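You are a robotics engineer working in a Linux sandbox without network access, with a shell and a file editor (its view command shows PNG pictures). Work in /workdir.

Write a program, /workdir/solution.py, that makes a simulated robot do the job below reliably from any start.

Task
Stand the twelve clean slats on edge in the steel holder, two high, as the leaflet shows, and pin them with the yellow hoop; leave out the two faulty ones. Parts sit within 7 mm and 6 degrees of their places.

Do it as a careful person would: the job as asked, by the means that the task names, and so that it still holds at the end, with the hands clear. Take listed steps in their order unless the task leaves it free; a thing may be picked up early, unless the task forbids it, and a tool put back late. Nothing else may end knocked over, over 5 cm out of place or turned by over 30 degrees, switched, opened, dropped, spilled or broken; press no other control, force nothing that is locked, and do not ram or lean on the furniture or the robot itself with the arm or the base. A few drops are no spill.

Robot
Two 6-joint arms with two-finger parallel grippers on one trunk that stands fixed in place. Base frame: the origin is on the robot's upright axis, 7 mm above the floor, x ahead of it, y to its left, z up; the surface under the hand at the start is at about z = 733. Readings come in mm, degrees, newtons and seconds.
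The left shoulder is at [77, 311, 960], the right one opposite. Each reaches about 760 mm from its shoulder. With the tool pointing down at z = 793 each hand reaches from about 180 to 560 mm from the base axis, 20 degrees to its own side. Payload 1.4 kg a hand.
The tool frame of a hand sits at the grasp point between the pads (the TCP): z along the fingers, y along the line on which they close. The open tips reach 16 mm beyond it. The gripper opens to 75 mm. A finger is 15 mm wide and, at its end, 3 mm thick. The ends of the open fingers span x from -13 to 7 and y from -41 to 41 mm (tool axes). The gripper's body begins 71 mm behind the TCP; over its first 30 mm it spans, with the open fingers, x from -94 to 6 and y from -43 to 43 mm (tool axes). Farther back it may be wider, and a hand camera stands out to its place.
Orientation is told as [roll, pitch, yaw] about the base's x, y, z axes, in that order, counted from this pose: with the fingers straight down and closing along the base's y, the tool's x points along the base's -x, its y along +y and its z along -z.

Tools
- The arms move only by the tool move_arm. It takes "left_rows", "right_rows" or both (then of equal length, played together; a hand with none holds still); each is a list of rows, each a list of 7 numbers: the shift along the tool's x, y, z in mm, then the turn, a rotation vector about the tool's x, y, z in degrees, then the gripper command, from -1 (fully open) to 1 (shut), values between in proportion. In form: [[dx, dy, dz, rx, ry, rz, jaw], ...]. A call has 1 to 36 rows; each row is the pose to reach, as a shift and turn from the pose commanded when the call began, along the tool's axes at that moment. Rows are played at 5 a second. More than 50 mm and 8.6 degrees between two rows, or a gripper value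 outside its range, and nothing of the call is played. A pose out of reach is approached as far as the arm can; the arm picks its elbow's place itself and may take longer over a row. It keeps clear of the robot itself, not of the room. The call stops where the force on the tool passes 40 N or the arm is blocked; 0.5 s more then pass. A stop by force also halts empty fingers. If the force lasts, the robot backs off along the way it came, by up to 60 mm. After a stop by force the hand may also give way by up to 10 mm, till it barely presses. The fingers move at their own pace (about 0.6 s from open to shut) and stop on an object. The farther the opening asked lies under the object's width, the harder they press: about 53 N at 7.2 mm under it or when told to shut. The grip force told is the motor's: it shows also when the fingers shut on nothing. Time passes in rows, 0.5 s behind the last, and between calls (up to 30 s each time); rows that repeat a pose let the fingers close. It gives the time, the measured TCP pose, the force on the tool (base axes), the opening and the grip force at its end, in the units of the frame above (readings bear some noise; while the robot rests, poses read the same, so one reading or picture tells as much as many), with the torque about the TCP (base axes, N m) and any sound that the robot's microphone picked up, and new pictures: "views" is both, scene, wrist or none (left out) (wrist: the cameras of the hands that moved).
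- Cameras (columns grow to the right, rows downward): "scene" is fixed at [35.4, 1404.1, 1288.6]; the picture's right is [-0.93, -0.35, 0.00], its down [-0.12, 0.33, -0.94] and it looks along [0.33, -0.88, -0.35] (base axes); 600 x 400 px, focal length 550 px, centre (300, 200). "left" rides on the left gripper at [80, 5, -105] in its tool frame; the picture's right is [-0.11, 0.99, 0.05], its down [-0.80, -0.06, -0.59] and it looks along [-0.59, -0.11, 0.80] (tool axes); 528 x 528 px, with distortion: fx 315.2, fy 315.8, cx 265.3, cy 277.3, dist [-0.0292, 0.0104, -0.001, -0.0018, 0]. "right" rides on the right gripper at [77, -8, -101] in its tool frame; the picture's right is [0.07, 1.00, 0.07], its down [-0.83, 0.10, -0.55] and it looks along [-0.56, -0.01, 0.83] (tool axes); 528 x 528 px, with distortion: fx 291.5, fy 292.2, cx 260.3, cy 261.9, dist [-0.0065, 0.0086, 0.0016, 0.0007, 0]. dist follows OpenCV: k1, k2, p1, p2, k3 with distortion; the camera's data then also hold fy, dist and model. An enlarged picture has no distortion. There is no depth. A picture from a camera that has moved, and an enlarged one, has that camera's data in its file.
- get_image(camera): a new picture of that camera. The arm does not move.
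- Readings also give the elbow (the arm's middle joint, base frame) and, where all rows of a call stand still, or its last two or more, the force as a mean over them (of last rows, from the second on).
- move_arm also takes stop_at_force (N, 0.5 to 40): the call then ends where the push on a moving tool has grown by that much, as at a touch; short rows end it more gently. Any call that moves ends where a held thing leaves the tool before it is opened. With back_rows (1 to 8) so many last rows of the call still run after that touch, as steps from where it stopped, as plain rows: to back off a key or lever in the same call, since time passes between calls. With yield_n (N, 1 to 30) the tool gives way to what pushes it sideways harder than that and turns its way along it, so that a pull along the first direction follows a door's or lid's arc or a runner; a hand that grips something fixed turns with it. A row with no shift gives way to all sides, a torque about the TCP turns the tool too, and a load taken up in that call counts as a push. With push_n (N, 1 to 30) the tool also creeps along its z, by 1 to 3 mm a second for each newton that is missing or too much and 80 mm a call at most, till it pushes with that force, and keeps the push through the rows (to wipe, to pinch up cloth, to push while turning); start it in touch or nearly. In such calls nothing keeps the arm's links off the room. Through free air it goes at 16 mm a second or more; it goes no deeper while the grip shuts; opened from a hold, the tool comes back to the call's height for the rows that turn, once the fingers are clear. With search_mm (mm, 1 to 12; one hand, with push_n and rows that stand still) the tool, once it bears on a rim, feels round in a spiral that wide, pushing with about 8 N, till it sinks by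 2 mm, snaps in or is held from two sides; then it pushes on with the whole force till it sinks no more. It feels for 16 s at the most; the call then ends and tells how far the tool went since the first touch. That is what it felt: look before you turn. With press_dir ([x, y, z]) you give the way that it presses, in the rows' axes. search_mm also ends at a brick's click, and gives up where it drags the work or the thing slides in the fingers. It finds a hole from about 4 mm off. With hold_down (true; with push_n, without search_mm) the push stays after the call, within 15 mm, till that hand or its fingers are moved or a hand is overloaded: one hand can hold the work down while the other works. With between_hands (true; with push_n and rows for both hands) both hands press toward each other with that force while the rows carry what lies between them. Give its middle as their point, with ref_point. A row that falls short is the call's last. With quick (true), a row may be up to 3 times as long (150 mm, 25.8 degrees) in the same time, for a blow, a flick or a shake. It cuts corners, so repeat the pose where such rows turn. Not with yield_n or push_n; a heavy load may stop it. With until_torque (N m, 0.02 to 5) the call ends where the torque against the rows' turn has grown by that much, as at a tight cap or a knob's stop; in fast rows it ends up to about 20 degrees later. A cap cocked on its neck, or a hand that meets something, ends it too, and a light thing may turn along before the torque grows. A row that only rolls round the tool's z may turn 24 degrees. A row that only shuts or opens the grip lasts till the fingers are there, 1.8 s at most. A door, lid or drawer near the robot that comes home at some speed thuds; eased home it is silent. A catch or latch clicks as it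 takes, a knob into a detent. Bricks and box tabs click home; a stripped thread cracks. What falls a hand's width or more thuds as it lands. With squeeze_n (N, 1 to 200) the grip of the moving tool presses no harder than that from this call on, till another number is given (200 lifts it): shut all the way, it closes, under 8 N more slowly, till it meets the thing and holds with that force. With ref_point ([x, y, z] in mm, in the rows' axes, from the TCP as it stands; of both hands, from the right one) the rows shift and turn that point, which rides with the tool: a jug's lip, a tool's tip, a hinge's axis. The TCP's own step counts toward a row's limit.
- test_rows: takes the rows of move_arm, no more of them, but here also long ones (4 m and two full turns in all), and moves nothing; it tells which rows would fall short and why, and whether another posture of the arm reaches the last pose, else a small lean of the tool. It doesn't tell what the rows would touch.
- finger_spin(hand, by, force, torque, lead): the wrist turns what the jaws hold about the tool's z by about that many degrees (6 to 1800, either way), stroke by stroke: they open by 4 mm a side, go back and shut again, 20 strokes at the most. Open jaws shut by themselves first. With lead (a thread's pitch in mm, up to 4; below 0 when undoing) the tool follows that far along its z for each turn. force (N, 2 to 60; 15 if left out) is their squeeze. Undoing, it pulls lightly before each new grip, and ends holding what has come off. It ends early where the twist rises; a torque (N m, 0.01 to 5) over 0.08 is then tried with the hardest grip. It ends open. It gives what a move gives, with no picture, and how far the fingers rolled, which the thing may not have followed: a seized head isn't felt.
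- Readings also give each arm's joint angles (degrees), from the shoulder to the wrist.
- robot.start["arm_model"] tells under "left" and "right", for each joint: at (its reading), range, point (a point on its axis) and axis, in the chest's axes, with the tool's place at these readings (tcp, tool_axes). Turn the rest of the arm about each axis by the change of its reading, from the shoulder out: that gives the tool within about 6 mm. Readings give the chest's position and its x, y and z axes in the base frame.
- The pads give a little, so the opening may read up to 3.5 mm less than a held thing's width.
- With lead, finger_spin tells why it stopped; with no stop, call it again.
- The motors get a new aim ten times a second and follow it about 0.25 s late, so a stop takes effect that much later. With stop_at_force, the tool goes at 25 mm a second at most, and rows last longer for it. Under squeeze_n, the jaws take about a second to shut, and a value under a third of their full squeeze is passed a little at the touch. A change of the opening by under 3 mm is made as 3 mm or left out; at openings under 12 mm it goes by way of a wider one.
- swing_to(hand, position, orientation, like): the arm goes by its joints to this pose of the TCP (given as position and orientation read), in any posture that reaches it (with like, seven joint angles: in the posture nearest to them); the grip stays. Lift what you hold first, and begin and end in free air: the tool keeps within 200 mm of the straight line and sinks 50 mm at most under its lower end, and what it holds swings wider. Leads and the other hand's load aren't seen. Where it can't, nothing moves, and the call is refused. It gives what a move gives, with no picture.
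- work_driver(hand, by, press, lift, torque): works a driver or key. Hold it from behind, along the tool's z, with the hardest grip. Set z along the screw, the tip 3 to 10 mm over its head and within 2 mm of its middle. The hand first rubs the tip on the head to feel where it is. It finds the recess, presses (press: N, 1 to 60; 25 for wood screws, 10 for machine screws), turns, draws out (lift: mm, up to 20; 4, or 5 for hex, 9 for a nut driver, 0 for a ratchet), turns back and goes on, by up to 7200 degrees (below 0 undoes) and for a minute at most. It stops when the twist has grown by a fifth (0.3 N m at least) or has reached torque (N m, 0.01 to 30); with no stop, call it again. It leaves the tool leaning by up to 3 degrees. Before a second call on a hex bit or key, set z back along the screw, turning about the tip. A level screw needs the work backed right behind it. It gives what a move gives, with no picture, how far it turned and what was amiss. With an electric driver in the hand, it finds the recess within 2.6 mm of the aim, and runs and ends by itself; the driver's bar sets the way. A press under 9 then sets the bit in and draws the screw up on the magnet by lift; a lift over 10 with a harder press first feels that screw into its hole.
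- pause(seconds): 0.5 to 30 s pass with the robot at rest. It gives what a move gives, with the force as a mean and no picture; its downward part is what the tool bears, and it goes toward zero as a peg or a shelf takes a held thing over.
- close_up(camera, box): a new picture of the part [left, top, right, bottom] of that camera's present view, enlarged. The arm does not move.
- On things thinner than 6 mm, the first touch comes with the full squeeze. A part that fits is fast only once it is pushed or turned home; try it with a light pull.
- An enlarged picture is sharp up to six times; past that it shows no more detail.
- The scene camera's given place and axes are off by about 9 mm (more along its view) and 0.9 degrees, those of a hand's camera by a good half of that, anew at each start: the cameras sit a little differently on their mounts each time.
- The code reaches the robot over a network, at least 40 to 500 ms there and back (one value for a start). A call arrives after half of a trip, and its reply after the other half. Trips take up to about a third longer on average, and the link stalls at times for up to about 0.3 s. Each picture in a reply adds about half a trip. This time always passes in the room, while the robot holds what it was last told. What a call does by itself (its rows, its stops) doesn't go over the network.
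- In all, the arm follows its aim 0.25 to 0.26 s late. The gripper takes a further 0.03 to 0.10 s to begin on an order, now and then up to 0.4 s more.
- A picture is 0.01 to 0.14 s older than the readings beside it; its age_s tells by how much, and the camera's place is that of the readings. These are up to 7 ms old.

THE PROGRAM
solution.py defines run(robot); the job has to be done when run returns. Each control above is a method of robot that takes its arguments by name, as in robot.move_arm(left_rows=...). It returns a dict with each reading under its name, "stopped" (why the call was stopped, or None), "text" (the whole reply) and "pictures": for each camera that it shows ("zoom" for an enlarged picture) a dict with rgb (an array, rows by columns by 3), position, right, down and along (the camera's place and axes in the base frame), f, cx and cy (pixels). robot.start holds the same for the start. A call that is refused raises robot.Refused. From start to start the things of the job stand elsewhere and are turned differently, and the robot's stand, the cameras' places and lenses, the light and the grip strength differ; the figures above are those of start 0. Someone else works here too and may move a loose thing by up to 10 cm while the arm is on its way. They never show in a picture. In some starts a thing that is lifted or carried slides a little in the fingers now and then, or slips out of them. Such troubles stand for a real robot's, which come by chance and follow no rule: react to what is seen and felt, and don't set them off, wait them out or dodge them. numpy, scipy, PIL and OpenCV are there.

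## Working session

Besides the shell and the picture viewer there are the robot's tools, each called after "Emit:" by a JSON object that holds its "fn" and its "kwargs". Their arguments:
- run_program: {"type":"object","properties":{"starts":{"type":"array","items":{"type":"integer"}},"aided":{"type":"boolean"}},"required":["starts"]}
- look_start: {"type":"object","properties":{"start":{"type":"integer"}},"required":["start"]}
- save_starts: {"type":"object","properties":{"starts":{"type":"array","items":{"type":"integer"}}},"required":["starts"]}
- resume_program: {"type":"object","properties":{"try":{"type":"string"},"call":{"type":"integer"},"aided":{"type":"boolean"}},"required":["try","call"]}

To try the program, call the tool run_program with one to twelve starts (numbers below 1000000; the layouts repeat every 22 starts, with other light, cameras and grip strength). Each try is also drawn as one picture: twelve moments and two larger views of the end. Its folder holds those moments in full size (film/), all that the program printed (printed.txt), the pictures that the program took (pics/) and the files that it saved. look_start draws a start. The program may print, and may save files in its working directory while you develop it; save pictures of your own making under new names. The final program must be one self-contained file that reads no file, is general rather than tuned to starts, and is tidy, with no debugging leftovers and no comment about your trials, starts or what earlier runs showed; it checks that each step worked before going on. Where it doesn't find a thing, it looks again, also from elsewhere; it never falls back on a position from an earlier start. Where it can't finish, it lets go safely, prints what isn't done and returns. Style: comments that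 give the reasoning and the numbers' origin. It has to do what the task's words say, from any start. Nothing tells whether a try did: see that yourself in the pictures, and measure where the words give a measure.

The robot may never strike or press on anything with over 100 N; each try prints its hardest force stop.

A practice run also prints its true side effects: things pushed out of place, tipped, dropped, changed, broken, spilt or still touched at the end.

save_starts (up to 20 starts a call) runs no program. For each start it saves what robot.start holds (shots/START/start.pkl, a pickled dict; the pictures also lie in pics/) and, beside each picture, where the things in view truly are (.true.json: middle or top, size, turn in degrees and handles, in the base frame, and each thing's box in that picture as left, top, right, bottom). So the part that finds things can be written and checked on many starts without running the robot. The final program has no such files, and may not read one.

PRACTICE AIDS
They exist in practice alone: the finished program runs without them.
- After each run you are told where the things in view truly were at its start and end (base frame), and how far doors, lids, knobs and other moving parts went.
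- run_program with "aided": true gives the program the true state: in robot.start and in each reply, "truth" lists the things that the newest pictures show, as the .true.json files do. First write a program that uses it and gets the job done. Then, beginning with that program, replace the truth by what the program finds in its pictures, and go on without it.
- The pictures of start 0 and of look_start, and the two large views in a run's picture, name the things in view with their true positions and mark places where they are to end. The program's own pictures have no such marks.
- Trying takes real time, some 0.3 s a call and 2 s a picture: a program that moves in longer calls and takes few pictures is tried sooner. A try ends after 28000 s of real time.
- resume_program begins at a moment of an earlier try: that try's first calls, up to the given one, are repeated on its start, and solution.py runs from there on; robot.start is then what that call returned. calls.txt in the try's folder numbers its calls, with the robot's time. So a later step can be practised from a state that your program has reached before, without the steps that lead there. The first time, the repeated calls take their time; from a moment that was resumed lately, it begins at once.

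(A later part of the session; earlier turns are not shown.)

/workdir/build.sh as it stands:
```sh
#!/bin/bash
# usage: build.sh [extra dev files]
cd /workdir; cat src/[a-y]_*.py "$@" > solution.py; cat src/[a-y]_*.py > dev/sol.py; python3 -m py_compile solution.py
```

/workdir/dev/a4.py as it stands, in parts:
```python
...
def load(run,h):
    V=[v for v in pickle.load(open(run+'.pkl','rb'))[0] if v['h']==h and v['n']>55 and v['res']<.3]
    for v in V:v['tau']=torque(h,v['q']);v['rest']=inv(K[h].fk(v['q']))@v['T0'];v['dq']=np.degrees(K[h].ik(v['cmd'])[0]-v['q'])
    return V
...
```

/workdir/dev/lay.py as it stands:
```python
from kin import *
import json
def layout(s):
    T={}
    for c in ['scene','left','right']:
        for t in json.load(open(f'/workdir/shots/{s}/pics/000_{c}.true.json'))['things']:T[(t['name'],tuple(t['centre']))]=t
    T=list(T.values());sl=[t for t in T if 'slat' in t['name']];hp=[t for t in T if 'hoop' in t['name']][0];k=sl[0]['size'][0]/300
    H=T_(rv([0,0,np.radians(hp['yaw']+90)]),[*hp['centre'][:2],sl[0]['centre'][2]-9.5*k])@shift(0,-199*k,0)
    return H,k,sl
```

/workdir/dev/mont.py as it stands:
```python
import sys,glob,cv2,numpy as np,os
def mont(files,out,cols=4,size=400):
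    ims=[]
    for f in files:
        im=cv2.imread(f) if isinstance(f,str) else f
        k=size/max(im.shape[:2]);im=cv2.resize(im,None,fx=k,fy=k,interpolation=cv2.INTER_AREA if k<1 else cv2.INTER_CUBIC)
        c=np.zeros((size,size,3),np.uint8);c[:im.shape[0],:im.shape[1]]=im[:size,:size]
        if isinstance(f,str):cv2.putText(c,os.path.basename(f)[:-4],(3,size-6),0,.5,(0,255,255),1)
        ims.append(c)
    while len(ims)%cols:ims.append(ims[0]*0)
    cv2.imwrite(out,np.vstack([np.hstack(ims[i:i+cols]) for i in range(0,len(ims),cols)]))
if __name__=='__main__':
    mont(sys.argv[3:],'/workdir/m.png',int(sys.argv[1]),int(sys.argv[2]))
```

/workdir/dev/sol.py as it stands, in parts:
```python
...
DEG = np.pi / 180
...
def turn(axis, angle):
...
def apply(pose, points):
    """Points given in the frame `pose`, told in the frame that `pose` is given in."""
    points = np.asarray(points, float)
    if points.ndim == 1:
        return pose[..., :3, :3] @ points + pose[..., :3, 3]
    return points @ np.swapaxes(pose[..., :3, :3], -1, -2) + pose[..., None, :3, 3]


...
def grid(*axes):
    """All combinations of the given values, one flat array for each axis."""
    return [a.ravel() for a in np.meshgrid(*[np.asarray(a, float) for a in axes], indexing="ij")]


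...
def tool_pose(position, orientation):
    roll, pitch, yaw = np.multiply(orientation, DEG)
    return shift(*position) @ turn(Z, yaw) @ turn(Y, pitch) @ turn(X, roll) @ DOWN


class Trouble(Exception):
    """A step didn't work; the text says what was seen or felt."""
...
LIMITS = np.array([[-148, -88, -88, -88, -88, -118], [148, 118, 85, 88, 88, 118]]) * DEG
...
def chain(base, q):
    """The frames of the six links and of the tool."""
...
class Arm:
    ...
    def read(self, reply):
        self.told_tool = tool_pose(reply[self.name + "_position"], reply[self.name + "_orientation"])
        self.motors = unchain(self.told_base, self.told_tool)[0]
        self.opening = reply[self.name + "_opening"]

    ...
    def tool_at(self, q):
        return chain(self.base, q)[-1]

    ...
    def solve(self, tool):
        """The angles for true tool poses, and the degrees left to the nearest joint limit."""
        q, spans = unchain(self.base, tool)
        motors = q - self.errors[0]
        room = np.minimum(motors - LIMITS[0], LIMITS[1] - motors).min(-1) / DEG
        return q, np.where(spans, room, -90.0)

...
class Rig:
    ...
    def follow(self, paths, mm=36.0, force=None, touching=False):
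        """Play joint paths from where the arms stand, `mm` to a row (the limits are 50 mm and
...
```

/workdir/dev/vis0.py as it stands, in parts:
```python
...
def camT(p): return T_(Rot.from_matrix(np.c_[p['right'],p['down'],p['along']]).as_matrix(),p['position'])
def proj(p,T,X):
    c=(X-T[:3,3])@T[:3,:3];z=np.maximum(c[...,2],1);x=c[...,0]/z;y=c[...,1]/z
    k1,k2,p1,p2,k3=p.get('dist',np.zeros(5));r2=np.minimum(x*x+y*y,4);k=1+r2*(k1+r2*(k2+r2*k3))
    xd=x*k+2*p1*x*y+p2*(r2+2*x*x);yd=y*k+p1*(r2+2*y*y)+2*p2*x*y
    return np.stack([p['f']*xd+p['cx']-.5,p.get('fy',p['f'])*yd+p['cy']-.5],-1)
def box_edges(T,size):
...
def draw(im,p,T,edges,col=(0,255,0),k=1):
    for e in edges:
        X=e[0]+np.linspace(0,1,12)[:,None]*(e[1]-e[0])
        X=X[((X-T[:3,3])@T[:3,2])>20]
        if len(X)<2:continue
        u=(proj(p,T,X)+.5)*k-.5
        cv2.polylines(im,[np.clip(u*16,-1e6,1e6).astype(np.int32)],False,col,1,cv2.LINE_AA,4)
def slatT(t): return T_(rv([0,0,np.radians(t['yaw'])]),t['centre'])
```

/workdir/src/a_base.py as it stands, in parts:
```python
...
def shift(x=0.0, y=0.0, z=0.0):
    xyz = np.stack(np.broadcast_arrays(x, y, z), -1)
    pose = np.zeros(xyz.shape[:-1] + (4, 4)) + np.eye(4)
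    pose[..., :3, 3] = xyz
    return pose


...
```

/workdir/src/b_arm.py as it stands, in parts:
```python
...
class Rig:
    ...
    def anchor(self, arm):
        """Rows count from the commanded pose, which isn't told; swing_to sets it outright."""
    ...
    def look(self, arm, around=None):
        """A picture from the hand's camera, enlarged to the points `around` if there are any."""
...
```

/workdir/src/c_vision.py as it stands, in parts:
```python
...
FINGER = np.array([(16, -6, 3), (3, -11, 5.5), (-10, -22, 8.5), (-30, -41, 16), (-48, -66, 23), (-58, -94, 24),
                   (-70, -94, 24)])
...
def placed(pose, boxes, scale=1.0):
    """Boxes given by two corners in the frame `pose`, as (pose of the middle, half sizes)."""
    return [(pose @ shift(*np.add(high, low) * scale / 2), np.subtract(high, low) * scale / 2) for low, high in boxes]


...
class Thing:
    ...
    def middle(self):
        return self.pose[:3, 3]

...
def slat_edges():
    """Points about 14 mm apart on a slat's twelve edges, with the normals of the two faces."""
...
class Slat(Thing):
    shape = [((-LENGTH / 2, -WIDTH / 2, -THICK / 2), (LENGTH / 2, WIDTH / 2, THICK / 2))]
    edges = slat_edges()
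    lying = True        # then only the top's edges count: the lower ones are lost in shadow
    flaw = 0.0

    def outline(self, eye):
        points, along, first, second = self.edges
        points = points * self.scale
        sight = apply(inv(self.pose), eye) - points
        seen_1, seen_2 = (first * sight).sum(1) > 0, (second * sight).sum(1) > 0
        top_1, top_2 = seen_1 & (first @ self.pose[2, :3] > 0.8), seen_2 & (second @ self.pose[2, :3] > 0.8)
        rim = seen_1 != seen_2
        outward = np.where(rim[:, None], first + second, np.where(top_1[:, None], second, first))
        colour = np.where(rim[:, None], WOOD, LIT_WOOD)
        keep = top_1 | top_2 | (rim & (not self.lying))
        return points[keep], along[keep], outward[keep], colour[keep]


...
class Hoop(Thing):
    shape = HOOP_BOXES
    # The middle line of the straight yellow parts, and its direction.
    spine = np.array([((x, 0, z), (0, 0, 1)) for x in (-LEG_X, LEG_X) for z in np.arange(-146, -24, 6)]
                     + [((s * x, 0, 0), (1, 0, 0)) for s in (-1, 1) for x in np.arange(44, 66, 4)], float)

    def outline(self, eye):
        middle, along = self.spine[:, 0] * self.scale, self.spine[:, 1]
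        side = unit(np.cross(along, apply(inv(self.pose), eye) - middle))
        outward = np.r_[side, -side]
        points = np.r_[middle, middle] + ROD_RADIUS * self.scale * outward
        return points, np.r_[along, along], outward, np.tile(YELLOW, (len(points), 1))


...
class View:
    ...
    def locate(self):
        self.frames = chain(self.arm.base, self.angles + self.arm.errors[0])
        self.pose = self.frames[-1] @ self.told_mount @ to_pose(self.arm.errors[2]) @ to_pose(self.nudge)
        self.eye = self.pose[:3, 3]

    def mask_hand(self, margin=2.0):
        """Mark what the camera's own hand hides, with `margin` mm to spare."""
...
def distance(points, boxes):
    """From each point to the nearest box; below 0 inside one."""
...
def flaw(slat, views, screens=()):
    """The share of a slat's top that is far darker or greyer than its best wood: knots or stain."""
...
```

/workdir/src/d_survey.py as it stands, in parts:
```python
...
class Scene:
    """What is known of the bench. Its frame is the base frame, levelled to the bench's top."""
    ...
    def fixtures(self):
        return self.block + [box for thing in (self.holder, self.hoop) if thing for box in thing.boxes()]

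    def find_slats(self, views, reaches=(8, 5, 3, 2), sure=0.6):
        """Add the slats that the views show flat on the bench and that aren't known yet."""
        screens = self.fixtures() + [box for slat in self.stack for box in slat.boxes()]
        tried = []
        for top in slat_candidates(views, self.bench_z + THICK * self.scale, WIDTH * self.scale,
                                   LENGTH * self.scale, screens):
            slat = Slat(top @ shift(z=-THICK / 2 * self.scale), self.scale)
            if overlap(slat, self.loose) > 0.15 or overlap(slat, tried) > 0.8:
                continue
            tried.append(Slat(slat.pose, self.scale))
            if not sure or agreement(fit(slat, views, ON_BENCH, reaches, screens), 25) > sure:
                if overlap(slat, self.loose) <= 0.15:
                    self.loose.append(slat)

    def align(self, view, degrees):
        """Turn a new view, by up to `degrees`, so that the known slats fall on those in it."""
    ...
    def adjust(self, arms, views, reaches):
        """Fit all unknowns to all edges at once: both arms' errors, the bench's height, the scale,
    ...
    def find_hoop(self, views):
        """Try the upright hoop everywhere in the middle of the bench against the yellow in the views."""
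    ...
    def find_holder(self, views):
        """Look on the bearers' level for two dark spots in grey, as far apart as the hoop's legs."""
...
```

View /workdir/m.png

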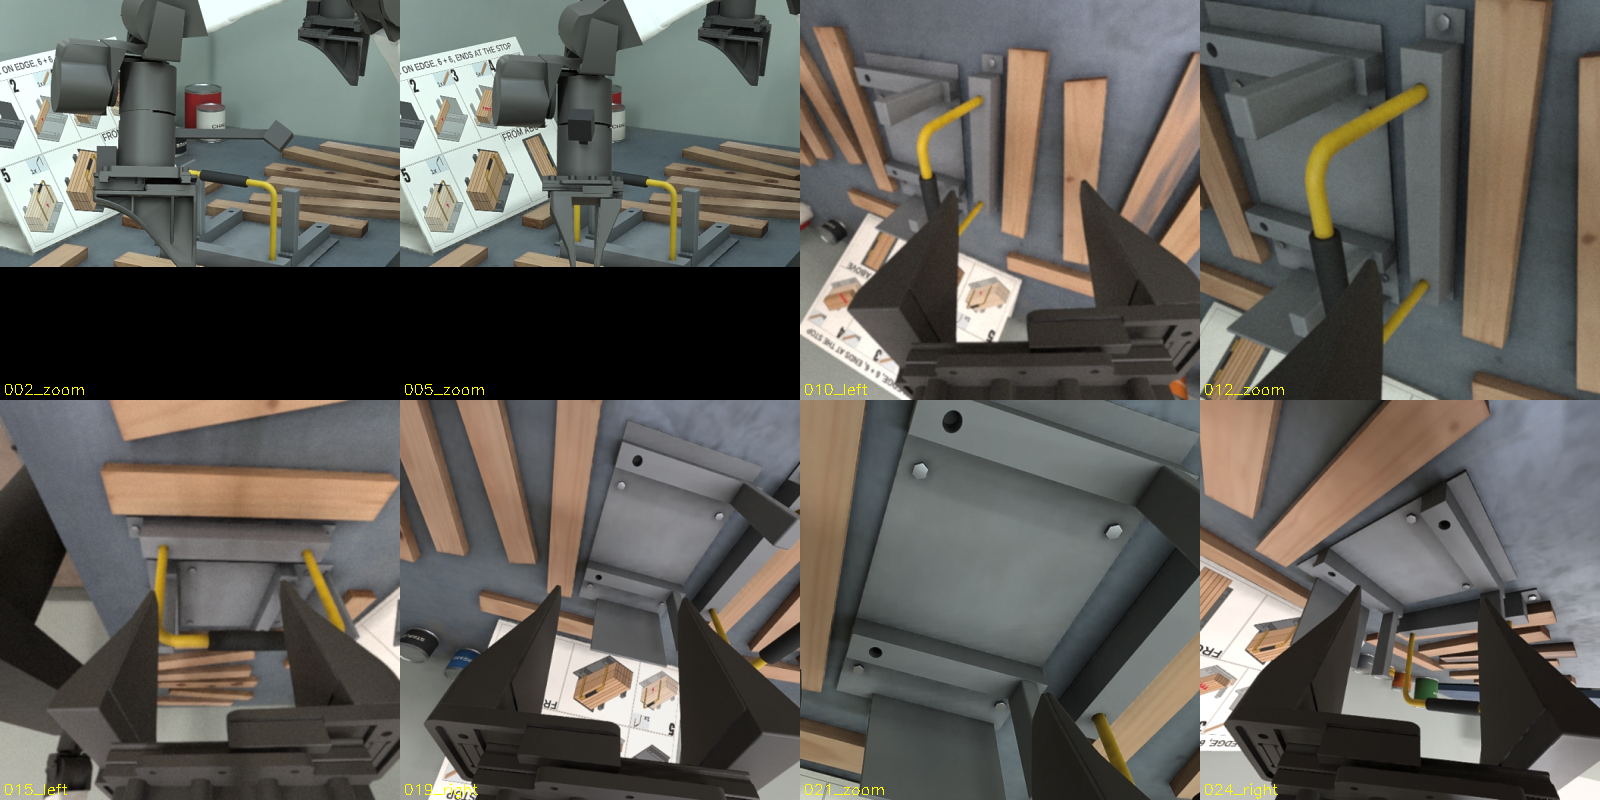

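```bash
cd /workdir/dev && cat > c1.py <<'EOF'
from vis0 import *
from lay import layout
ims=[]
for s in (0,2,6,7,13,14,20,22,44):
    st=pickle.load(open(f'../shots/{s}/start.pkl','rb'));H,k,sl=layout(s);p=st['pictures']['scene'];T=camT(p)
    im=np.ascontiguousarray(p['rgb'][...,::-1])
    draw(im,p,T,box_edges(H@shift(380,60,110),(160,300,220)),(0,0,255))
    for t in sl[::3]:draw(im,p,T,box_edges(slatT(t),t['size']))
    draw(im,p,T,box_edges(shift(0,0,860),(240,800,70)),(255,255,0))
    draw(im,p,T,box_edges(shift(0,0,1200),(80,80,600)),(255,255,0))
    ims.append(im)
cv2.imwrite('../m.png',np.vstack([np.hstack(ims[i:i+3]) for i in (0,3,6)]))
EOF
python3 c1.py
```

```text
(no output)
```

View /workdir/m.png

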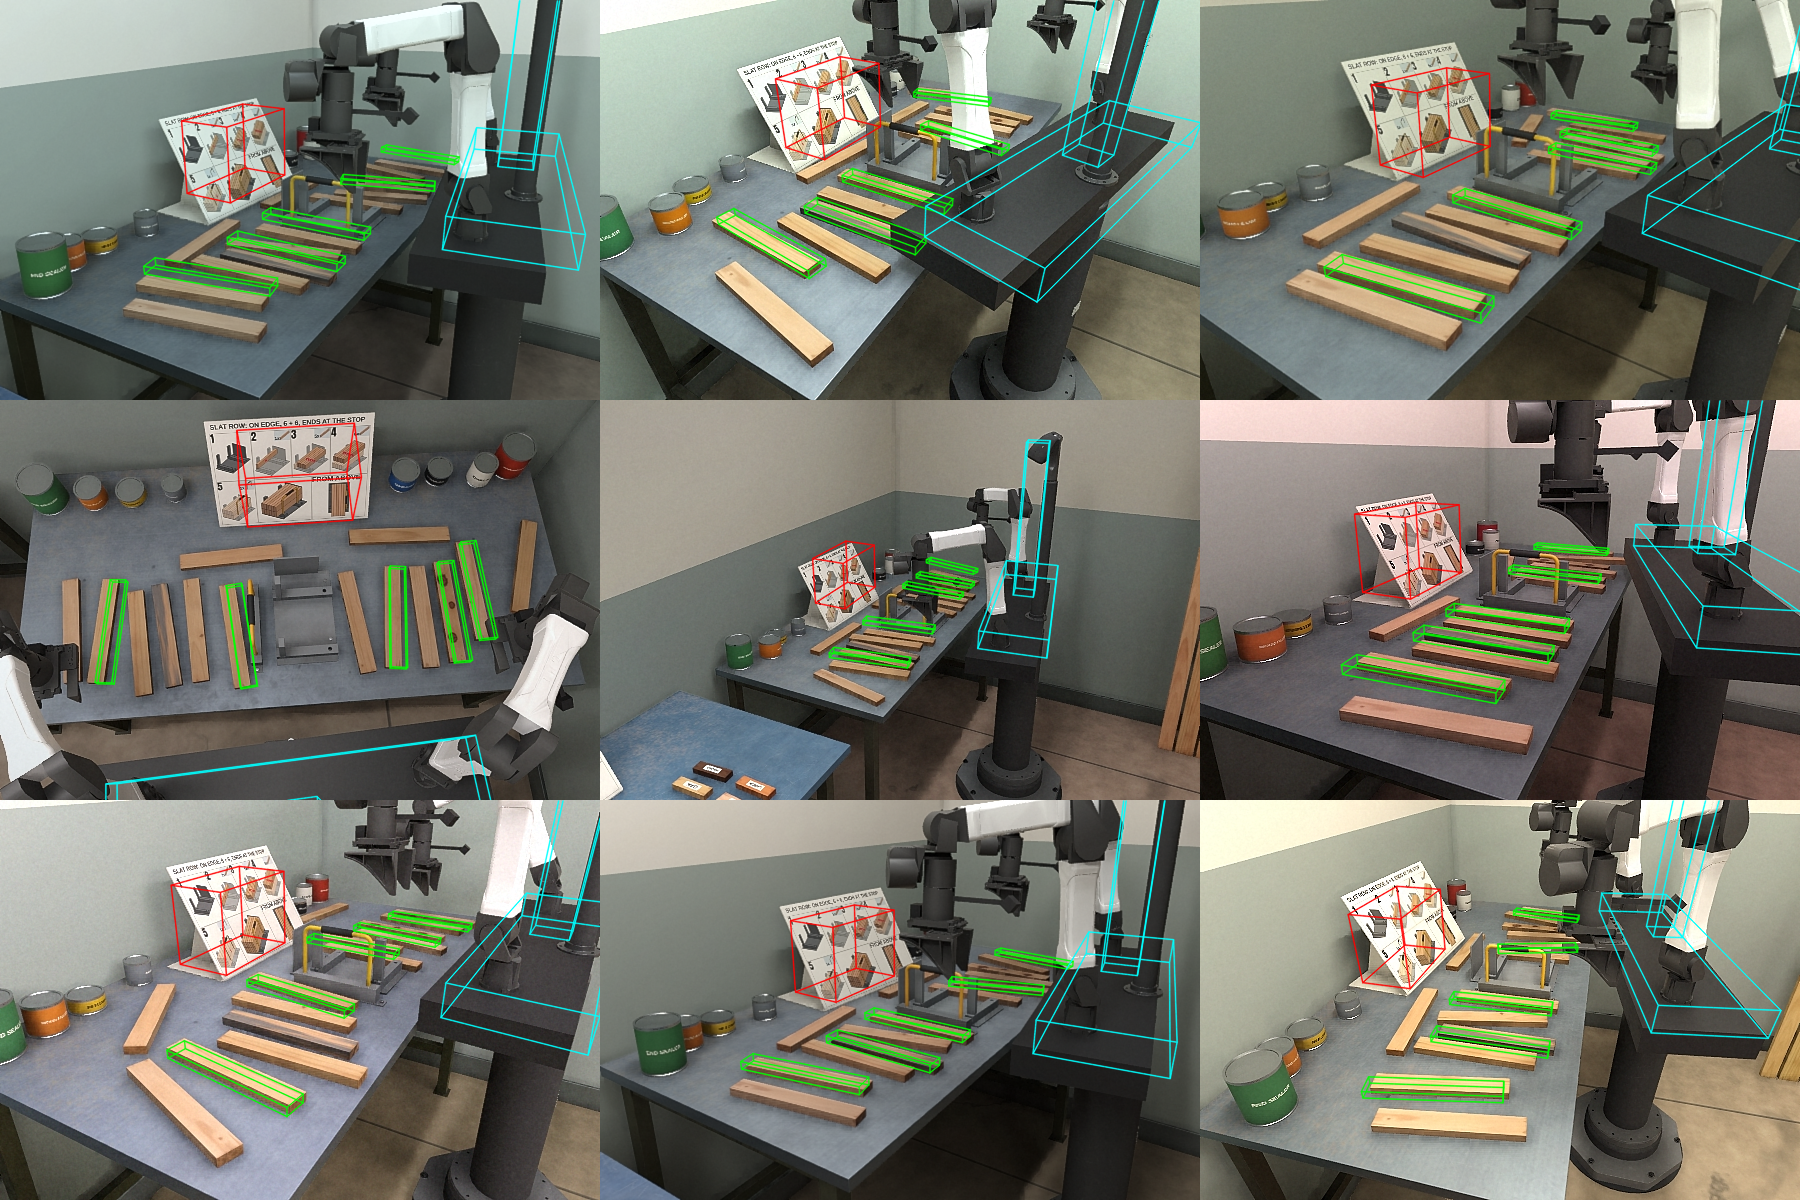

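```bash
cd /workdir/dev && cat > c2.py <<'EOF'
from vis0 import *
from lay import layout
P={s:pickle.load(open(f'../shots/{s}/start.pkl','rb'))['pictures']['scene'] for s in (0,2,6,7,13,14,20,22,44)}
def tri(obs,hold=False):
    F=lambda s,x:(layout(s)[0]@np.r_[x,1])[:3] if hold else x
    r=least_squares(lambda x:np.concatenate([proj(P[s],camT(P[s]),F(s,x))-u for s,u in obs.items()]),[100,400,800] if not hold else [300,0,0])
    return r.x.round(),abs(r.fun).max().round(1)
print(tri({0:(410,255),2:(291,199),6:(406,213),14:(487,257),44:(442,232)}))
print(tri({0:(408,285),2:(292,228),6:(407,243),14:(485,296),44:(440,252)}))
print(tri({0:(547,270),2:(397,271),6:(536,281),44:(560,237)}))
print('leaf bl',tri({0:(208,224),2:(195,172),6:(182,184),7:(219,126),20:(222,178),44:(185,193)},1))
print('leaf tl',tri({0:(159,120),2:(137,67),6:(141,63),7:(205,21),20:(166,53),44:(140,93)},1))
print('leaf tr',tri({0:(257,98),2:(237,37),6:(255,44),7:(375,12),20:(268,46),44:(221,62)},1))
print('leaf br',tri({0:(292,175),7:(369,120),20:(303,122),14:(273,172)},1))
for s in range(22):
    H,k,sl=layout(s);m=[]
    for t in sl:
        c=np.concatenate(box_edges(slatT(t),t['size']));c=c[abs(c[:,1])<450]
        if len(c) and c[:,0].min()<200:m.append(int(c[:,0].min()))
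    print(s,round(k,2),H[:3,3].round(),m)
EOF
python3 c2.py
```

```text
(array([162., 454., 857.]), np.float64(26.4))
(array([157., 455., 798.]), np.float64(23.8))
(array([-58., 448., 850.]), np.float64(14.5))
leaf bl (array([317., 292.,  -0.]), np.float64(21.1))
leaf tl (array([443., 288., 284.]), np.float64(17.5))
leaf tr (array([ 429., -132.,  276.]), np.float64(16.4))
leaf br (array([ 282., -139.,   14.]), np.float64(12.8))
0 0.96 [414. -60. 733.] []
1 1.01 [458.   0. 735.] []
2 1.04 [429. -38. 730.] [194, 162, 173]
3 1.01 [500. -86. 742.] []
4 1.03 [485. -66. 744.] []
5 1.06 [469.   0. 739.] []
6 1.01 [483. 106. 736.] []
7 0.93 [ 457. -140.  741.] []
8 1.04 [479.  -6. 748.] []
9 0.94 [461.   6. 742.] []
10 0.99 [ 422. -108.  731.] []
11 1.07 [432. -42. 745.] []
12 1.01 [480.  -1. 745.] []
13 1.03 [ 467. -152.  730.] []
14 0.98 [ 405. -140.  739.] [186]
15 1.08 [492. -66. 738.] []
16 1.01 [492. -43. 743.] []
17 1.0 [421. -82. 748.] [194]
18 1.0 [493. -73. 744.] []
19 0.98 [441. -15. 748.] []
20 0.95 [424.  89. 745.] []
21 1.03 [429. -99. 743.] []
```

```bash
cd /workdir && cat > src/e_paths.py <<'EOF'
# ---------------------------------------------------------------------------
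# Keeping clear: the arms are balls (x, y, z, radius), everything else is boxes
# ---------------------------------------------------------------------------

LINK_BALLS = {1: np.array([(0, 0, z, 38) for z in np.linspace(0, 264, 7)]),
              2: np.array([(x, 0, 60, 34) for x in np.linspace(40, 245, 6)]),
              3: np.array([(35, 0, 45, 30), (74, 0, 60, 42)])}
BODY_BALLS = np.array([(x, y, -80, 11) for x, y in zip(*grid(np.linspace(-85, -2, 5), np.linspace(-34, 34, 4)))]
                      + [(-44, 0, z, 31) for z in (-115, -145, -175)] + [(x, 0, -121, 8) for x in (5, 25, 45, 60)])
TRUNK = placed(np.eye(4), [((-60, -455, 790), (163, 455, 856)), ((-35, -35, 850), (35, 35, 1600)),
                           ((15, 255, 850), (105, 345, 930)), ((15, -345, 850), (105, -255, 930))])
MARGIN = 16.0                               # on the way: the tool cuts corners and sags by up to 10 mm


def finger_balls(opening):
    balls = []
    for z in (14.5, 11, 7, 2, -4, -11, -20, -31, -44, -58):
        least, thick = (np.interp(-z, -FINGER[:, 0], FINGER[:, i]) for i in (1, 2))
        for x, side in zip(*grid(np.linspace(least + thick / 2, 7 - thick / 2, 3 + (z < -10)), (-1, 1))):
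            balls.append((x, side * (opening + thick) / 2, z, thick / 2))
    return np.array(balls)


def moved(pose, balls):
    points = apply(pose, balls[:, :3])
    return np.concatenate([points, np.broadcast_to(balls[:, 3:], points.shape[:-1] + (1,))], -1)


def hand_balls(arm, opening=None):
    camera = [*apply(arm.told_mount, (0, 0, -14)), 23]
    return np.vstack([finger_balls(arm.opening if opening is None else opening), BODY_BALLS, camera])


def arm_balls(arm, q, opening=None, load=True):
    frames = chain(arm.base, q)
    parts = [moved(frames[link], balls) for link, balls in LINK_BALLS.items()]
    parts.append(moved(frames[-1], hand_balls(arm, opening)))
    if load and arm.held:
        parts.append(moved(frames[-1] @ arm.in_hand, arm.held.balls * arm.held.scale))
    return np.concatenate(parts, -2)


def gap(balls, boxes):
    """The least distance between each set of balls and the boxes."""
    return (distance(balls[..., :3], boxes) - balls[..., 3]).min(-1)


def gap_between(a, b):
    """The least distance between two sets of balls."""
    p, q = a[..., :3], np.swapaxes(b[..., :3], -1, -2)
    squares = (p ** 2).sum(-1, keepdims=True) + (q ** 2).sum(-2, keepdims=True) - 2 * p @ q
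    return (np.sqrt(abs(squares)) - a[..., 3:] - b[..., None, :, 3]).min((-1, -2))


class Mover(Rig):
    """The robot, finding its way among the things of the scene."""

    def __init__(self, robot, scene):
        super().__init__(robot)
        self.scene = scene

    def clearance(self, arm, q, opening=None, alone=False):
        """How far the arm and its load would be from everything else (if `alone`, but the other arm)."""
        balls = arm_balls(arm, q, opening)
        upper_arm, rest = np.split(balls, [len(LINK_BALLS[1])], -2)
        hand = rest[..., len(LINK_BALLS[2]):, :]
        least = np.minimum(gap(rest, self.scene.obstacles(arm.held) + TRUNK), gap_between(upper_arm, hand))
        if alone:
            return least
        other = self.other(arm)
        return np.minimum(least, gap_between(balls, arm_balls(other, other.q)))

    def route(self, arm, goal):
        """A joint path to `goal`: straight if that's clear, else bowed by as little as will do."""
        start, opening = arm.q, max(arm.opening, 37.5 * (1 - arm.jaw))
        t = np.linspace(0, 1, int(np.clip(abs(goal - start).max() / (2.5 * DEG), 10, 50)))[:, None]
        ends = self.clearance(arm, np.array([start, goal]), opening) - 1
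        raised = np.array([0, -1, -0.3, 0.5, 0, 0]) * DEG
        scatter = np.random.default_rng(0).normal(size=(150, 2, 6)) * DEG
        bows = [raised * size for size in (0, 6, 12, 20, 30)]
        bows += [(raised * 0.6 + a * (1 - t) + b * t) * (8 + i / 4) for i, (a, b) in enumerate(scatter)]
        best = (-np.inf, None)
        for bow in bows:
            path = start + t * (goal - start) + 4 * t * (1 - t) * bow
            path[1:-1] = np.clip(path[1:-1], *(LIMITS + arm.errors[0]))
            way = np.r_[0, np.cumsum(norm(np.diff(arm.tool_at(path)[:, :3, 3], axis=0), axis=1))]
            wanted = np.minimum(MARGIN, np.minimum(ends[0] + way / 8, ends[1] + (way[-1] - way) / 8))
            spare = (self.clearance(arm, path, opening) - wanted).min()
            if spare > 0:
                return path[1:]
            best = max(best, (spare, path[1:]), key=lambda pair: pair[0])
        if best[0] < -MARGIN / 3:
            raise Trouble(f"the {arm.name} arm finds no clear way")
        return best[1]

    def travel(self, arm, tool):
        self.follow({arm: self.route(arm, arm.solve(tool)[0])})

    def park(self, arm):
        self.travel(arm, tool_pose((300, 380 * arm.side, 1020), (0, -15, 0)))


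EOF
python3 - <<'EOF'
import re
p='/workdir/src/c_vision.py';s=open(p).read()
s=s.replace("""    edges = slat_edges()
""","""    edges = slat_edges()
    balls = np.array([(x, y, 0, 11) for x, y in zip(*grid(np.linspace(-142, 142, 17), (-14, 14)))])
""")
s=s.replace("""np.arange(44, 66, 4)], float)
""","""np.arange(44, 66, 4)], float)
    balls = np.c_[spine[::2, 0], np.full(len(spine[::2]), 9)]
""")
open(p,'w').write(s)
p='/workdir/src/d_survey.py';s=open(p).read()
s=s.replace('''    def find_slats(self''','''    def obstacles(self, *but):
        """Boxes round all that is on the bench but the things named, and the bench."""
        things = [thing for thing in (self.holder, self.hoop, *self.loose, *self.stack) if thing and thing not in but]
        boxes = self.block + [box for thing in things for box in thing.boxes()]
        boxes += placed(shift(z=self.bench_z), [((0, -2000, -100), (2000, 2000, 0))])
        if not (self.holder and self.hoop):     # so far, keep above the hoop's height everywhere
            return boxes + placed(shift(z=self.bench_z), [((280, -250, 0), (2000, 350, 185))])
        # Behind the holder the leaflet leans on its stand, in a row of tins.
        boxes += placed(self.holder.pose @ shift(290, 76) @ turn(Y, 27 * DEG), [((0, -225, 0), (100, 225, 320))])
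        return boxes + placed(self.holder.pose, [((380, -2000, 0), (600, 2000, 130))])

    def find_slats(self''')
open(p,'w').write(s)
EOF
./build.sh && cd dev && cat > c3.py <<'EOF'
from sol import *
import pickle,time
class R: start=pickle.load(open('../shots/0/start.pkl','rb'))
m=Mover(R,Scene())
V=[(350,350,1040,0,-15,0),(440,350,1020,0,-20,0),(400,-50,1020,0,-25,-65),(440,110,980,45,25,-70),(250,-50,980,-5,-30,0),(380,300,980,15,-25,45),(370,-50,1000,-30,25,35),(340,40,980,-45,25,55),(240,300,1010,-40,0,90),(270,450,990,-40,20,70),(440,500,980,5,-15,-55),(480,410,980,10,-25,-80),(260,260,1050,30,-20,-95),(400,380,980,45,25,-70),(300,380,1020,0,-15,0)]
for v in V:
    T=tool_pose(v[:3],v[3:]);q,room=m.left.solve(T);e=apply(T,(80,0,-105));d=T[:3,:3]@[-.3,0,.95]
    print(v,(q/DEG).round(),room.round(),m.clearance(m.left,q,alone=True).round(),(e+d*(745-e[2])/d[2]).round())
t=time.time();m.clearance(m.left,np.tile(q,(30,1)));print(time.time()-t)
for s in range(22):
    st=pickle.load(open(f'../shots/{s}/start.pkl','rb'));print(s,st['left_position'],st['right_position'],end=' | ')
EOF
export OMP_NUM_THREADS=1 OPENBLAS_NUM_THREADS=1; python3 c3.py
```

```text
(350, 350, 1040, 0, -15, 0) [10.  2. -2. 75. -3.  9.] 13.0 97.0 [485. 350. 745.]
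(440, 350, 1020, 0, -20, 0) [  8.  17. -14.  67.  -3.   7.] 21.0 78.0 [595. 350. 745.]
(400, -50, 1020, 0, -25, -65) [-45.  43. -53.  77.  -8.  19.] 11.0 78.0 [ 481. -224.  745.]
(440, 110, 980, 45, 25, -70) [-46.  38. -18.  69.  50.  35.] 19.0 14.0 [643. 233. 745.]
(250, -50, 980, -5, -30, 0) [-67.  16.  -2.  59.  25. -61.] 29.0 43.0 [441. -76. 745.]
(380, 300, 980, 15, -25, 45) [ -9.  13.   1.  74.  29. -56.] 14.0 29.0 [439. 465. 745.]
(370, -50, 1000, -30, 25, 35) [-33.  25.  -7.  49. -32. -81.] 37.0 42.0 [ 401. -211.  745.]
(340, 40, 980, -45, 25, 55) [ -27.   -9.   46.    7.  -23. -102.] 16.0 14.0 [ 504. -132.  745.]
(240, 300, 1010, -40, 0, 90) [ 31. -55.  49.  60. -19. -65.] 28.0 58.0 [462. 362. 745.]
(270, 450, 990, -40, 20, 70) [ 63.  11.  15.  78. -42. -10.] 10.0 65.0 [449. 350. 745.]
(440, 500, 980, 5, -15, -55) [ 28.  31. -26.  78. -14.  81.] 10.0 125.0 [514. 433. 745.]
(480, 410, 980, 10, -25, -80) [ 19.  29. -23.  76. -26.  95.] 12.0 54.0 [556. 264. 745.]
(260, 260, 1050, 30, -20, -95) [-12. -40.  30.  67. -14.  74.] 21.0 103.0 [447.  44. 745.]
(400, 380, 980, 45, 25, -70) [-10.  -7.  43.  18.  38.  83.] 35.0 14.0 [603. 503. 745.]
(300, 380, 1020, 0, -15, 0) [18. -8. 12. 72. -5. 18.] 16.0 78.0 [422. 380. 745.]
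0.0071065425872802734
0 [261.6, 466.4, 1006.7] [301.6, -141.2, 1007.4] | 1 [232.3, 495.2, 1012.0] [288.3, -425.6, 1010.3] | 2 [325.3, 224.0, 1010.1] [281.6, -435.2, 1006.3] | 3 [266.3, 456.3, 1019.0] [258.4, -465.8, 1018.5] | 4 [259.3, 470.6, 1022.5] [269.8, -459.0, 1024.0] | 5 [223.4, 502.6, 1017.1] [294.2, -416.3, 1017.4] | 6 [321.6, 363.5, 1014.6] [396.5, -299.6, 884.7] | 7 [282.5, 435.0, 1011.8] [237.1, -485.5, 1012.4] | 8 [229.8, 492.7, 1027.3] [396.0, -300.7, 884.5] | 9 [312.4, 237.1, 1014.4] [284.4, -434.6, 1014.2] | 10 [273.2, 445.5, 1004.2] [285.1, -171.6, 1007.6] | 11 [281.3, 181.3, 1026.3] [275.0, -443.9, 1021.7] | 12 [322.8, 274.7, 1023.1] [396.3, -301.0, 885.2] | 13 [286.7, 428.8, 1006.6] [235.0, -492.3, 1010.0] | 14 [288.6, 425.4, 1011.7] [276.5, -186.0, 1014.6] | 15 [280.6, 175.8, 1020.4] [274.2, -452.5, 1018.8] | 16 [252.1, 472.1, 1020.6] [271.9, -448.6, 1016.5] | 17 [266.8, 457.0, 1021.2] [298.2, -155.7, 1026.6] | 18 [261.9, 462.3, 1018.8] [262.5, -459.9, 1020.1] | 19 [290.3, 163.1, 1023.3] [280.9, -437.3, 1021.7] | 20 [273.9, 286.6, 1017.8] [396.2, -299.9, 884.9] | 21 [268.8, 454.1, 1020.0] [256.4, -468.1, 1019.7] | 
```

```bash
cd /workdir && cat > src/f_look.py <<'EOF'
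# ---------------------------------------------------------------------------
# Looking round
# ---------------------------------------------------------------------------

# Poses of the left tool (the right one's are mirrored), high over the bench. They turn the wrist
# every way, so that its errors can be told apart: first over the arm's own side, then over the middle.
OWN_SIDE = [(350, 350, 1040, 0, -15, 0), (440, 350, 1020, 0, -20, 0), (380, 300, 990, 15, -25, 45),
            (270, 450, 990, -40, 20, 70), (240, 300, 1010, -40, 0, 90), (440, 500, 980, 5, -15, -55),
            (480, 410, 980, 10, -25, -80), (400, 380, 1000, 45, 25, -70), (260, 260, 1050, 30, -20, -95)]
MIDDLE = [(440, 110, 1000, 45, 25, -70), (400, -50, 1020, 0, -25, -65), (380, 80, 1010, 0, -20, -15),
          (250, -50, 980, -5, -30, 0), (370, -50, 1000, -30, 25, 35), (340, 40, 1000, -45, 25, 55)]


def take_views(mover, arm, poses):
    views = []
    for x, y, z, roll, pitch, yaw in poses:
        mover.travel(arm, tool_pose((x, y * arm.side, z), (roll * arm.side, pitch, yaw * arm.side)))
        views.append(mover.look(arm))
    mover.park(arm)
    return views


def calibrate_alone(arms, views):
    """Find one arm's errors roughly, with the slats on its side as the pattern. Gives what it saw."""
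    scene = Scene()
    for count, view in enumerate(views, 1):
        view.locate()
        view.mask_hand(8)
        if len(scene.loose) < 3:
            # A camera 6 degrees off draws the slats askew, so take them on trust and square them up.
            scene.find_slats([view], sure=0)
            scene.adjust(arms, [view], (14, 10, 7, 5, 3))
            scene.loose = []
        else:
            scene.align(view, 7 if count < 8 else 3)
            scene.adjust(arms, views[:count], (6, 3))
        if count < 3 or len(scene.loose) < 6:
            scene.find_slats([view], sure=0.7)
            scene.adjust(arms, views[:count], (5, 3))
    return scene


def survey(mover):
    """Calibrate both arms and find the slats, the holder and the hoop."""
    scene, arms, views = mover.scene, mover.arms, []
    for arm in arms:
        mover.anchor(arm)
    mover.park(mover.right)
    for arm in arms:
        own = take_views(mover, arm, OWN_SIDE)
        seen = calibrate_alone(arms, own)
        scene.loose += [slat for slat in seen.loose if slat.middle[Y] * arm.side > 0]
        scene.bench_z, scene.scale = seen.bench_z, seen.scale
        views += own
    scene.adjust(arms, views, (6, 6, 4, 3))
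    for arm in arms:
        for view in take_views(mover, arm, MIDDLE):
            scene.align(view, 2)
            views.append(view)
    scene.adjust(arms, views, (6, 4, 3))
    for view in views:
        view.mask_hand()
    scene.find_hoop(views)
    scene.find_holder(views)
    scene.loose = []
    scene.find_slats(views)
    scene.adjust(arms, views, (3, 2, 2))
    for slat in scene.loose:
        slat.flaw = flaw(slat, views, scene.fixtures())
    return views


EOF
cat > dev/hook.py <<'EOF'

# ---- dev hooks ----
import pickle as _pk, time as _time, os as _os, traceback as _tb
np.set_printoptions(precision=1, suppress=True, linewidth=200)
class Logged:
    def __init__(s, robot, keep=False):
        s.robot = robot; s.start = robot.start; s.Refused = robot.Refused; s.log = [('start', {}, robot.start)]; s.keep = keep; s.n = 0; s.truth = None; s.t = 0
    def __getattr__(s, name):
        if name.startswith('__'): raise AttributeError(name)
        def f(**k):
            s.n += 1
            try: r = getattr(s.robot, name)(**k)
            except s.robot.Refused as e:
                print('REFUSED', s.n, name, str(e)[:200]); raise
            if s.keep: s.log.append((name, k, r))
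            if r.get('pictures') and r.get('truth') is not None: s.truth = r['truth']
            s.t = r.get('time', s.t)
            if r.get('stopped'): print('STOP', s.n, r['stopped'])
            if name not in ('get_image', 'close_up'):
              for l in r['text'].split('\n'):
                if l.strip() and not l.startswith(('left_', 'right_', 'time', 'chest')) and 'allow a turn' not in l and 'of its own' not in l: print('   >', s.n, l[:200])
            return r
        return f
    def save(s): _pk.dump(s.log, open('log.pkl', 'wb'))
EOF
cat > dev/r1.py <<'EOF'
def run(robot):
    R=Logged(robot,True);m=Mover(R,Scene())
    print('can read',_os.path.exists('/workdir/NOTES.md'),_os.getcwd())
    try:
        t=_time.process_time();survey(m);print('cpu',_time.process_time()-t,'time',R.t)
        sc=m.scene;print(len(sc.loose),sc.bench_z,sc.scale,sc.holder and sc.holder.middle,sc.hoop and sc.hoop.middle,sorted(round(s.flaw,3) for s in sc.loose)[-4:])
    except Exception:_tb.print_exc()
    R.save()
EOF
./build.sh dev/hook.py dev/r1.py
```

```text
(no output)
```

Emit:
{"fn": "run_program", "kwargs": {"starts": [0,6], "aided": true}}

```text
start 0: the program ran to its end; ended at 123 s after 67 calls; force stops 0; side effects: none; picture: runs/010_start0/film.png
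truly, at the start (base frame, mm): clean slat middle [461.0, 176.0, 742.0], turned -7.0 degrees; clean slat middle [492.0, 266.0, 742.0], turned 3.0 degrees; clean slat middle [518.0, 409.0, 742.0], turned -7.0 degrees; clean slat middle [572.0, 521.0, 742.0], turned 2.0 degrees; clean slat middle [533.0, 618.0, 742.0], turned 1.0 degrees; clean slat middle [414.0, -125.0, 742.0], turned -5.0 degrees; clean slat middle [357.0, -212.0, 742.0], turned 7.0 degrees; clean slat middle [356.0, -304.0, 742.0], turned -3.0 degrees; clean slat middle [390.0, -490.0, 742.0], turned -24.0 degrees; clean slat middle [319.0, -574.0, 742.0], turned -15.0 degrees; clean slat middle [697.0, 283.0, 742.0], turned -93.0 degrees; clean slat middle [631.0, -150.0, 742.0], turned 79.0 degrees; yellow keeper hoop middle [444.0, 128.0, 816.0], turned -99.0 degrees; blue-grey slat middle [474.0, 351.0, 742.0], turned -8.0 degrees; knot-ridden slat middle [382.0, -380.0, 742.0], turned -9.0 degrees
truly, at the end (base frame, mm): clean slat middle [461.0, 176.0, 742.0], turned -7.0 degrees; clean slat middle [492.0, 266.0, 742.0], turned 3.0 degrees; clean slat middle [518.0, 409.0, 742.0], turned -7.0 degrees; clean slat middle [572.0, 521.0, 742.0], turned 2.0 degrees; clean slat middle [533.0, 618.0, 742.0], turned 1.0 degrees; clean slat middle [414.0, -125.0, 742.0], turned -5.0 degrees; clean slat middle [357.0, -212.0, 742.0], turned 7.0 degrees; clean slat middle [356.0, -304.0, 742.0], turned -3.0 degrees; clean slat middle [390.0, -490.0, 742.0], turned -24.0 degrees; clean slat middle [319.0, -574.0, 742.0], turned -15.0 degrees; clean slat middle [697.0, 283.0, 742.0], turned -93.0 degrees; clean slat middle [631.0, -150.0, 742.0], turned 79.0 degrees; yellow keeper hoop middle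 [444.0, 128.0, 816.0], turned -99.0 degrees; knot-ridden slat middle [382.0, -380.0, 742.0], turned -9.0 degrees; blue-grey slat middle [474.0, 351.0, 742.0], turned -8.0 degrees
can read True /workdir/runs/010_start0
cpu 17.769225773 time 123.1
14 730.9542284119153 0.9587681079114946 [427.7 -59.8 731. ] [453.1 128.  883.9] [0.0, 0.0, 0.149, 0.413]

start 6: the program ran to its end; ended at 144 s after 67 calls; force stops 0; side effects: none; picture: runs/010_start6/film.png
truly, at the start (base frame, mm): clean slat middle [434.0, 364.0, 746.0], turned 8.0 degrees; clean slat middle [398.0, 449.0, 746.0], turned 13.0 degrees; clean slat middle [391.0, 608.0, 746.0], turned 17.0 degrees; clean slat middle [387.0, 694.0, 746.0], turned 18.0 degrees; clean slat middle [369.0, 762.0, 746.0], turned 16.0 degrees; clean slat middle [466.0, 26.0, 746.0], turned 14.0 degrees; clean slat middle [477.0, -59.0, 746.0], turned 9.0 degrees; clean slat middle [471.0, -133.0, 746.0], turned 5.0 degrees; clean slat middle [540.0, -285.0, 746.0], turned 13.0 degrees; clean slat middle [699.0, -371.0, 746.0], turned 11.0 degrees; clean slat middle [648.0, 576.0, 746.0], turned -78.0 degrees; clean slat middle [765.0, -118.0, 746.0], turned -62.0 degrees; yellow keeper hoop middle [455.0, 306.0, 823.0], turned -82.0 degrees; knot-ridden slat middle [539.0, -199.0, 746.0], turned 7.0 degrees; blue-grey slat middle [420.0, 528.0, 746.0], turned 9.0 degrees
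truly, at the end (base frame, mm): clean slat middle [434.0, 364.0, 746.0], turned 8.0 degrees; clean slat middle [398.0, 449.0, 746.0], turned 13.0 degrees; clean slat middle [391.0, 608.0, 746.0], turned 17.0 degrees; clean slat middle [387.0, 694.0, 746.0], turned 18.0 degrees; clean slat middle [369.0, 762.0, 746.0], turned 16.0 degrees; clean slat middle [466.0, 26.0, 746.0], turned 14.0 degrees; clean slat middle [477.0, -59.0, 746.0], turned 9.0 degrees; clean slat middle [471.0, -133.0, 746.0], turned 5.0 degrees; clean slat middle [540.0, -285.0, 746.0], turned 13.0 degrees; clean slat middle [699.0, -371.0, 746.0], turned 11.0 degrees; clean slat middle [648.0, 576.0, 746.0], turned -78.0 degrees; clean slat middle [765.0, -118.0, 746.0], turned -62.0 degrees; yellow keeper hoop middle [455.0, 306.0, 823.0], turned -82.0 degrees; blue-grey slat middle [420.0, 528.0, 746.0], turned 9.0 degrees; knot-ridden slat middle [539.0, -199.0, 746.0], turned 7.0 degrees
can read True /workdir/runs/010_start6
cpu 15.274327709000001 time 143.5
14 736.1775268635243 1.0150248208708827 [478.3 117.1 736.2] [451.6 307.6 898.2] [0.0, 0.0, 0.149, 0.425]
```

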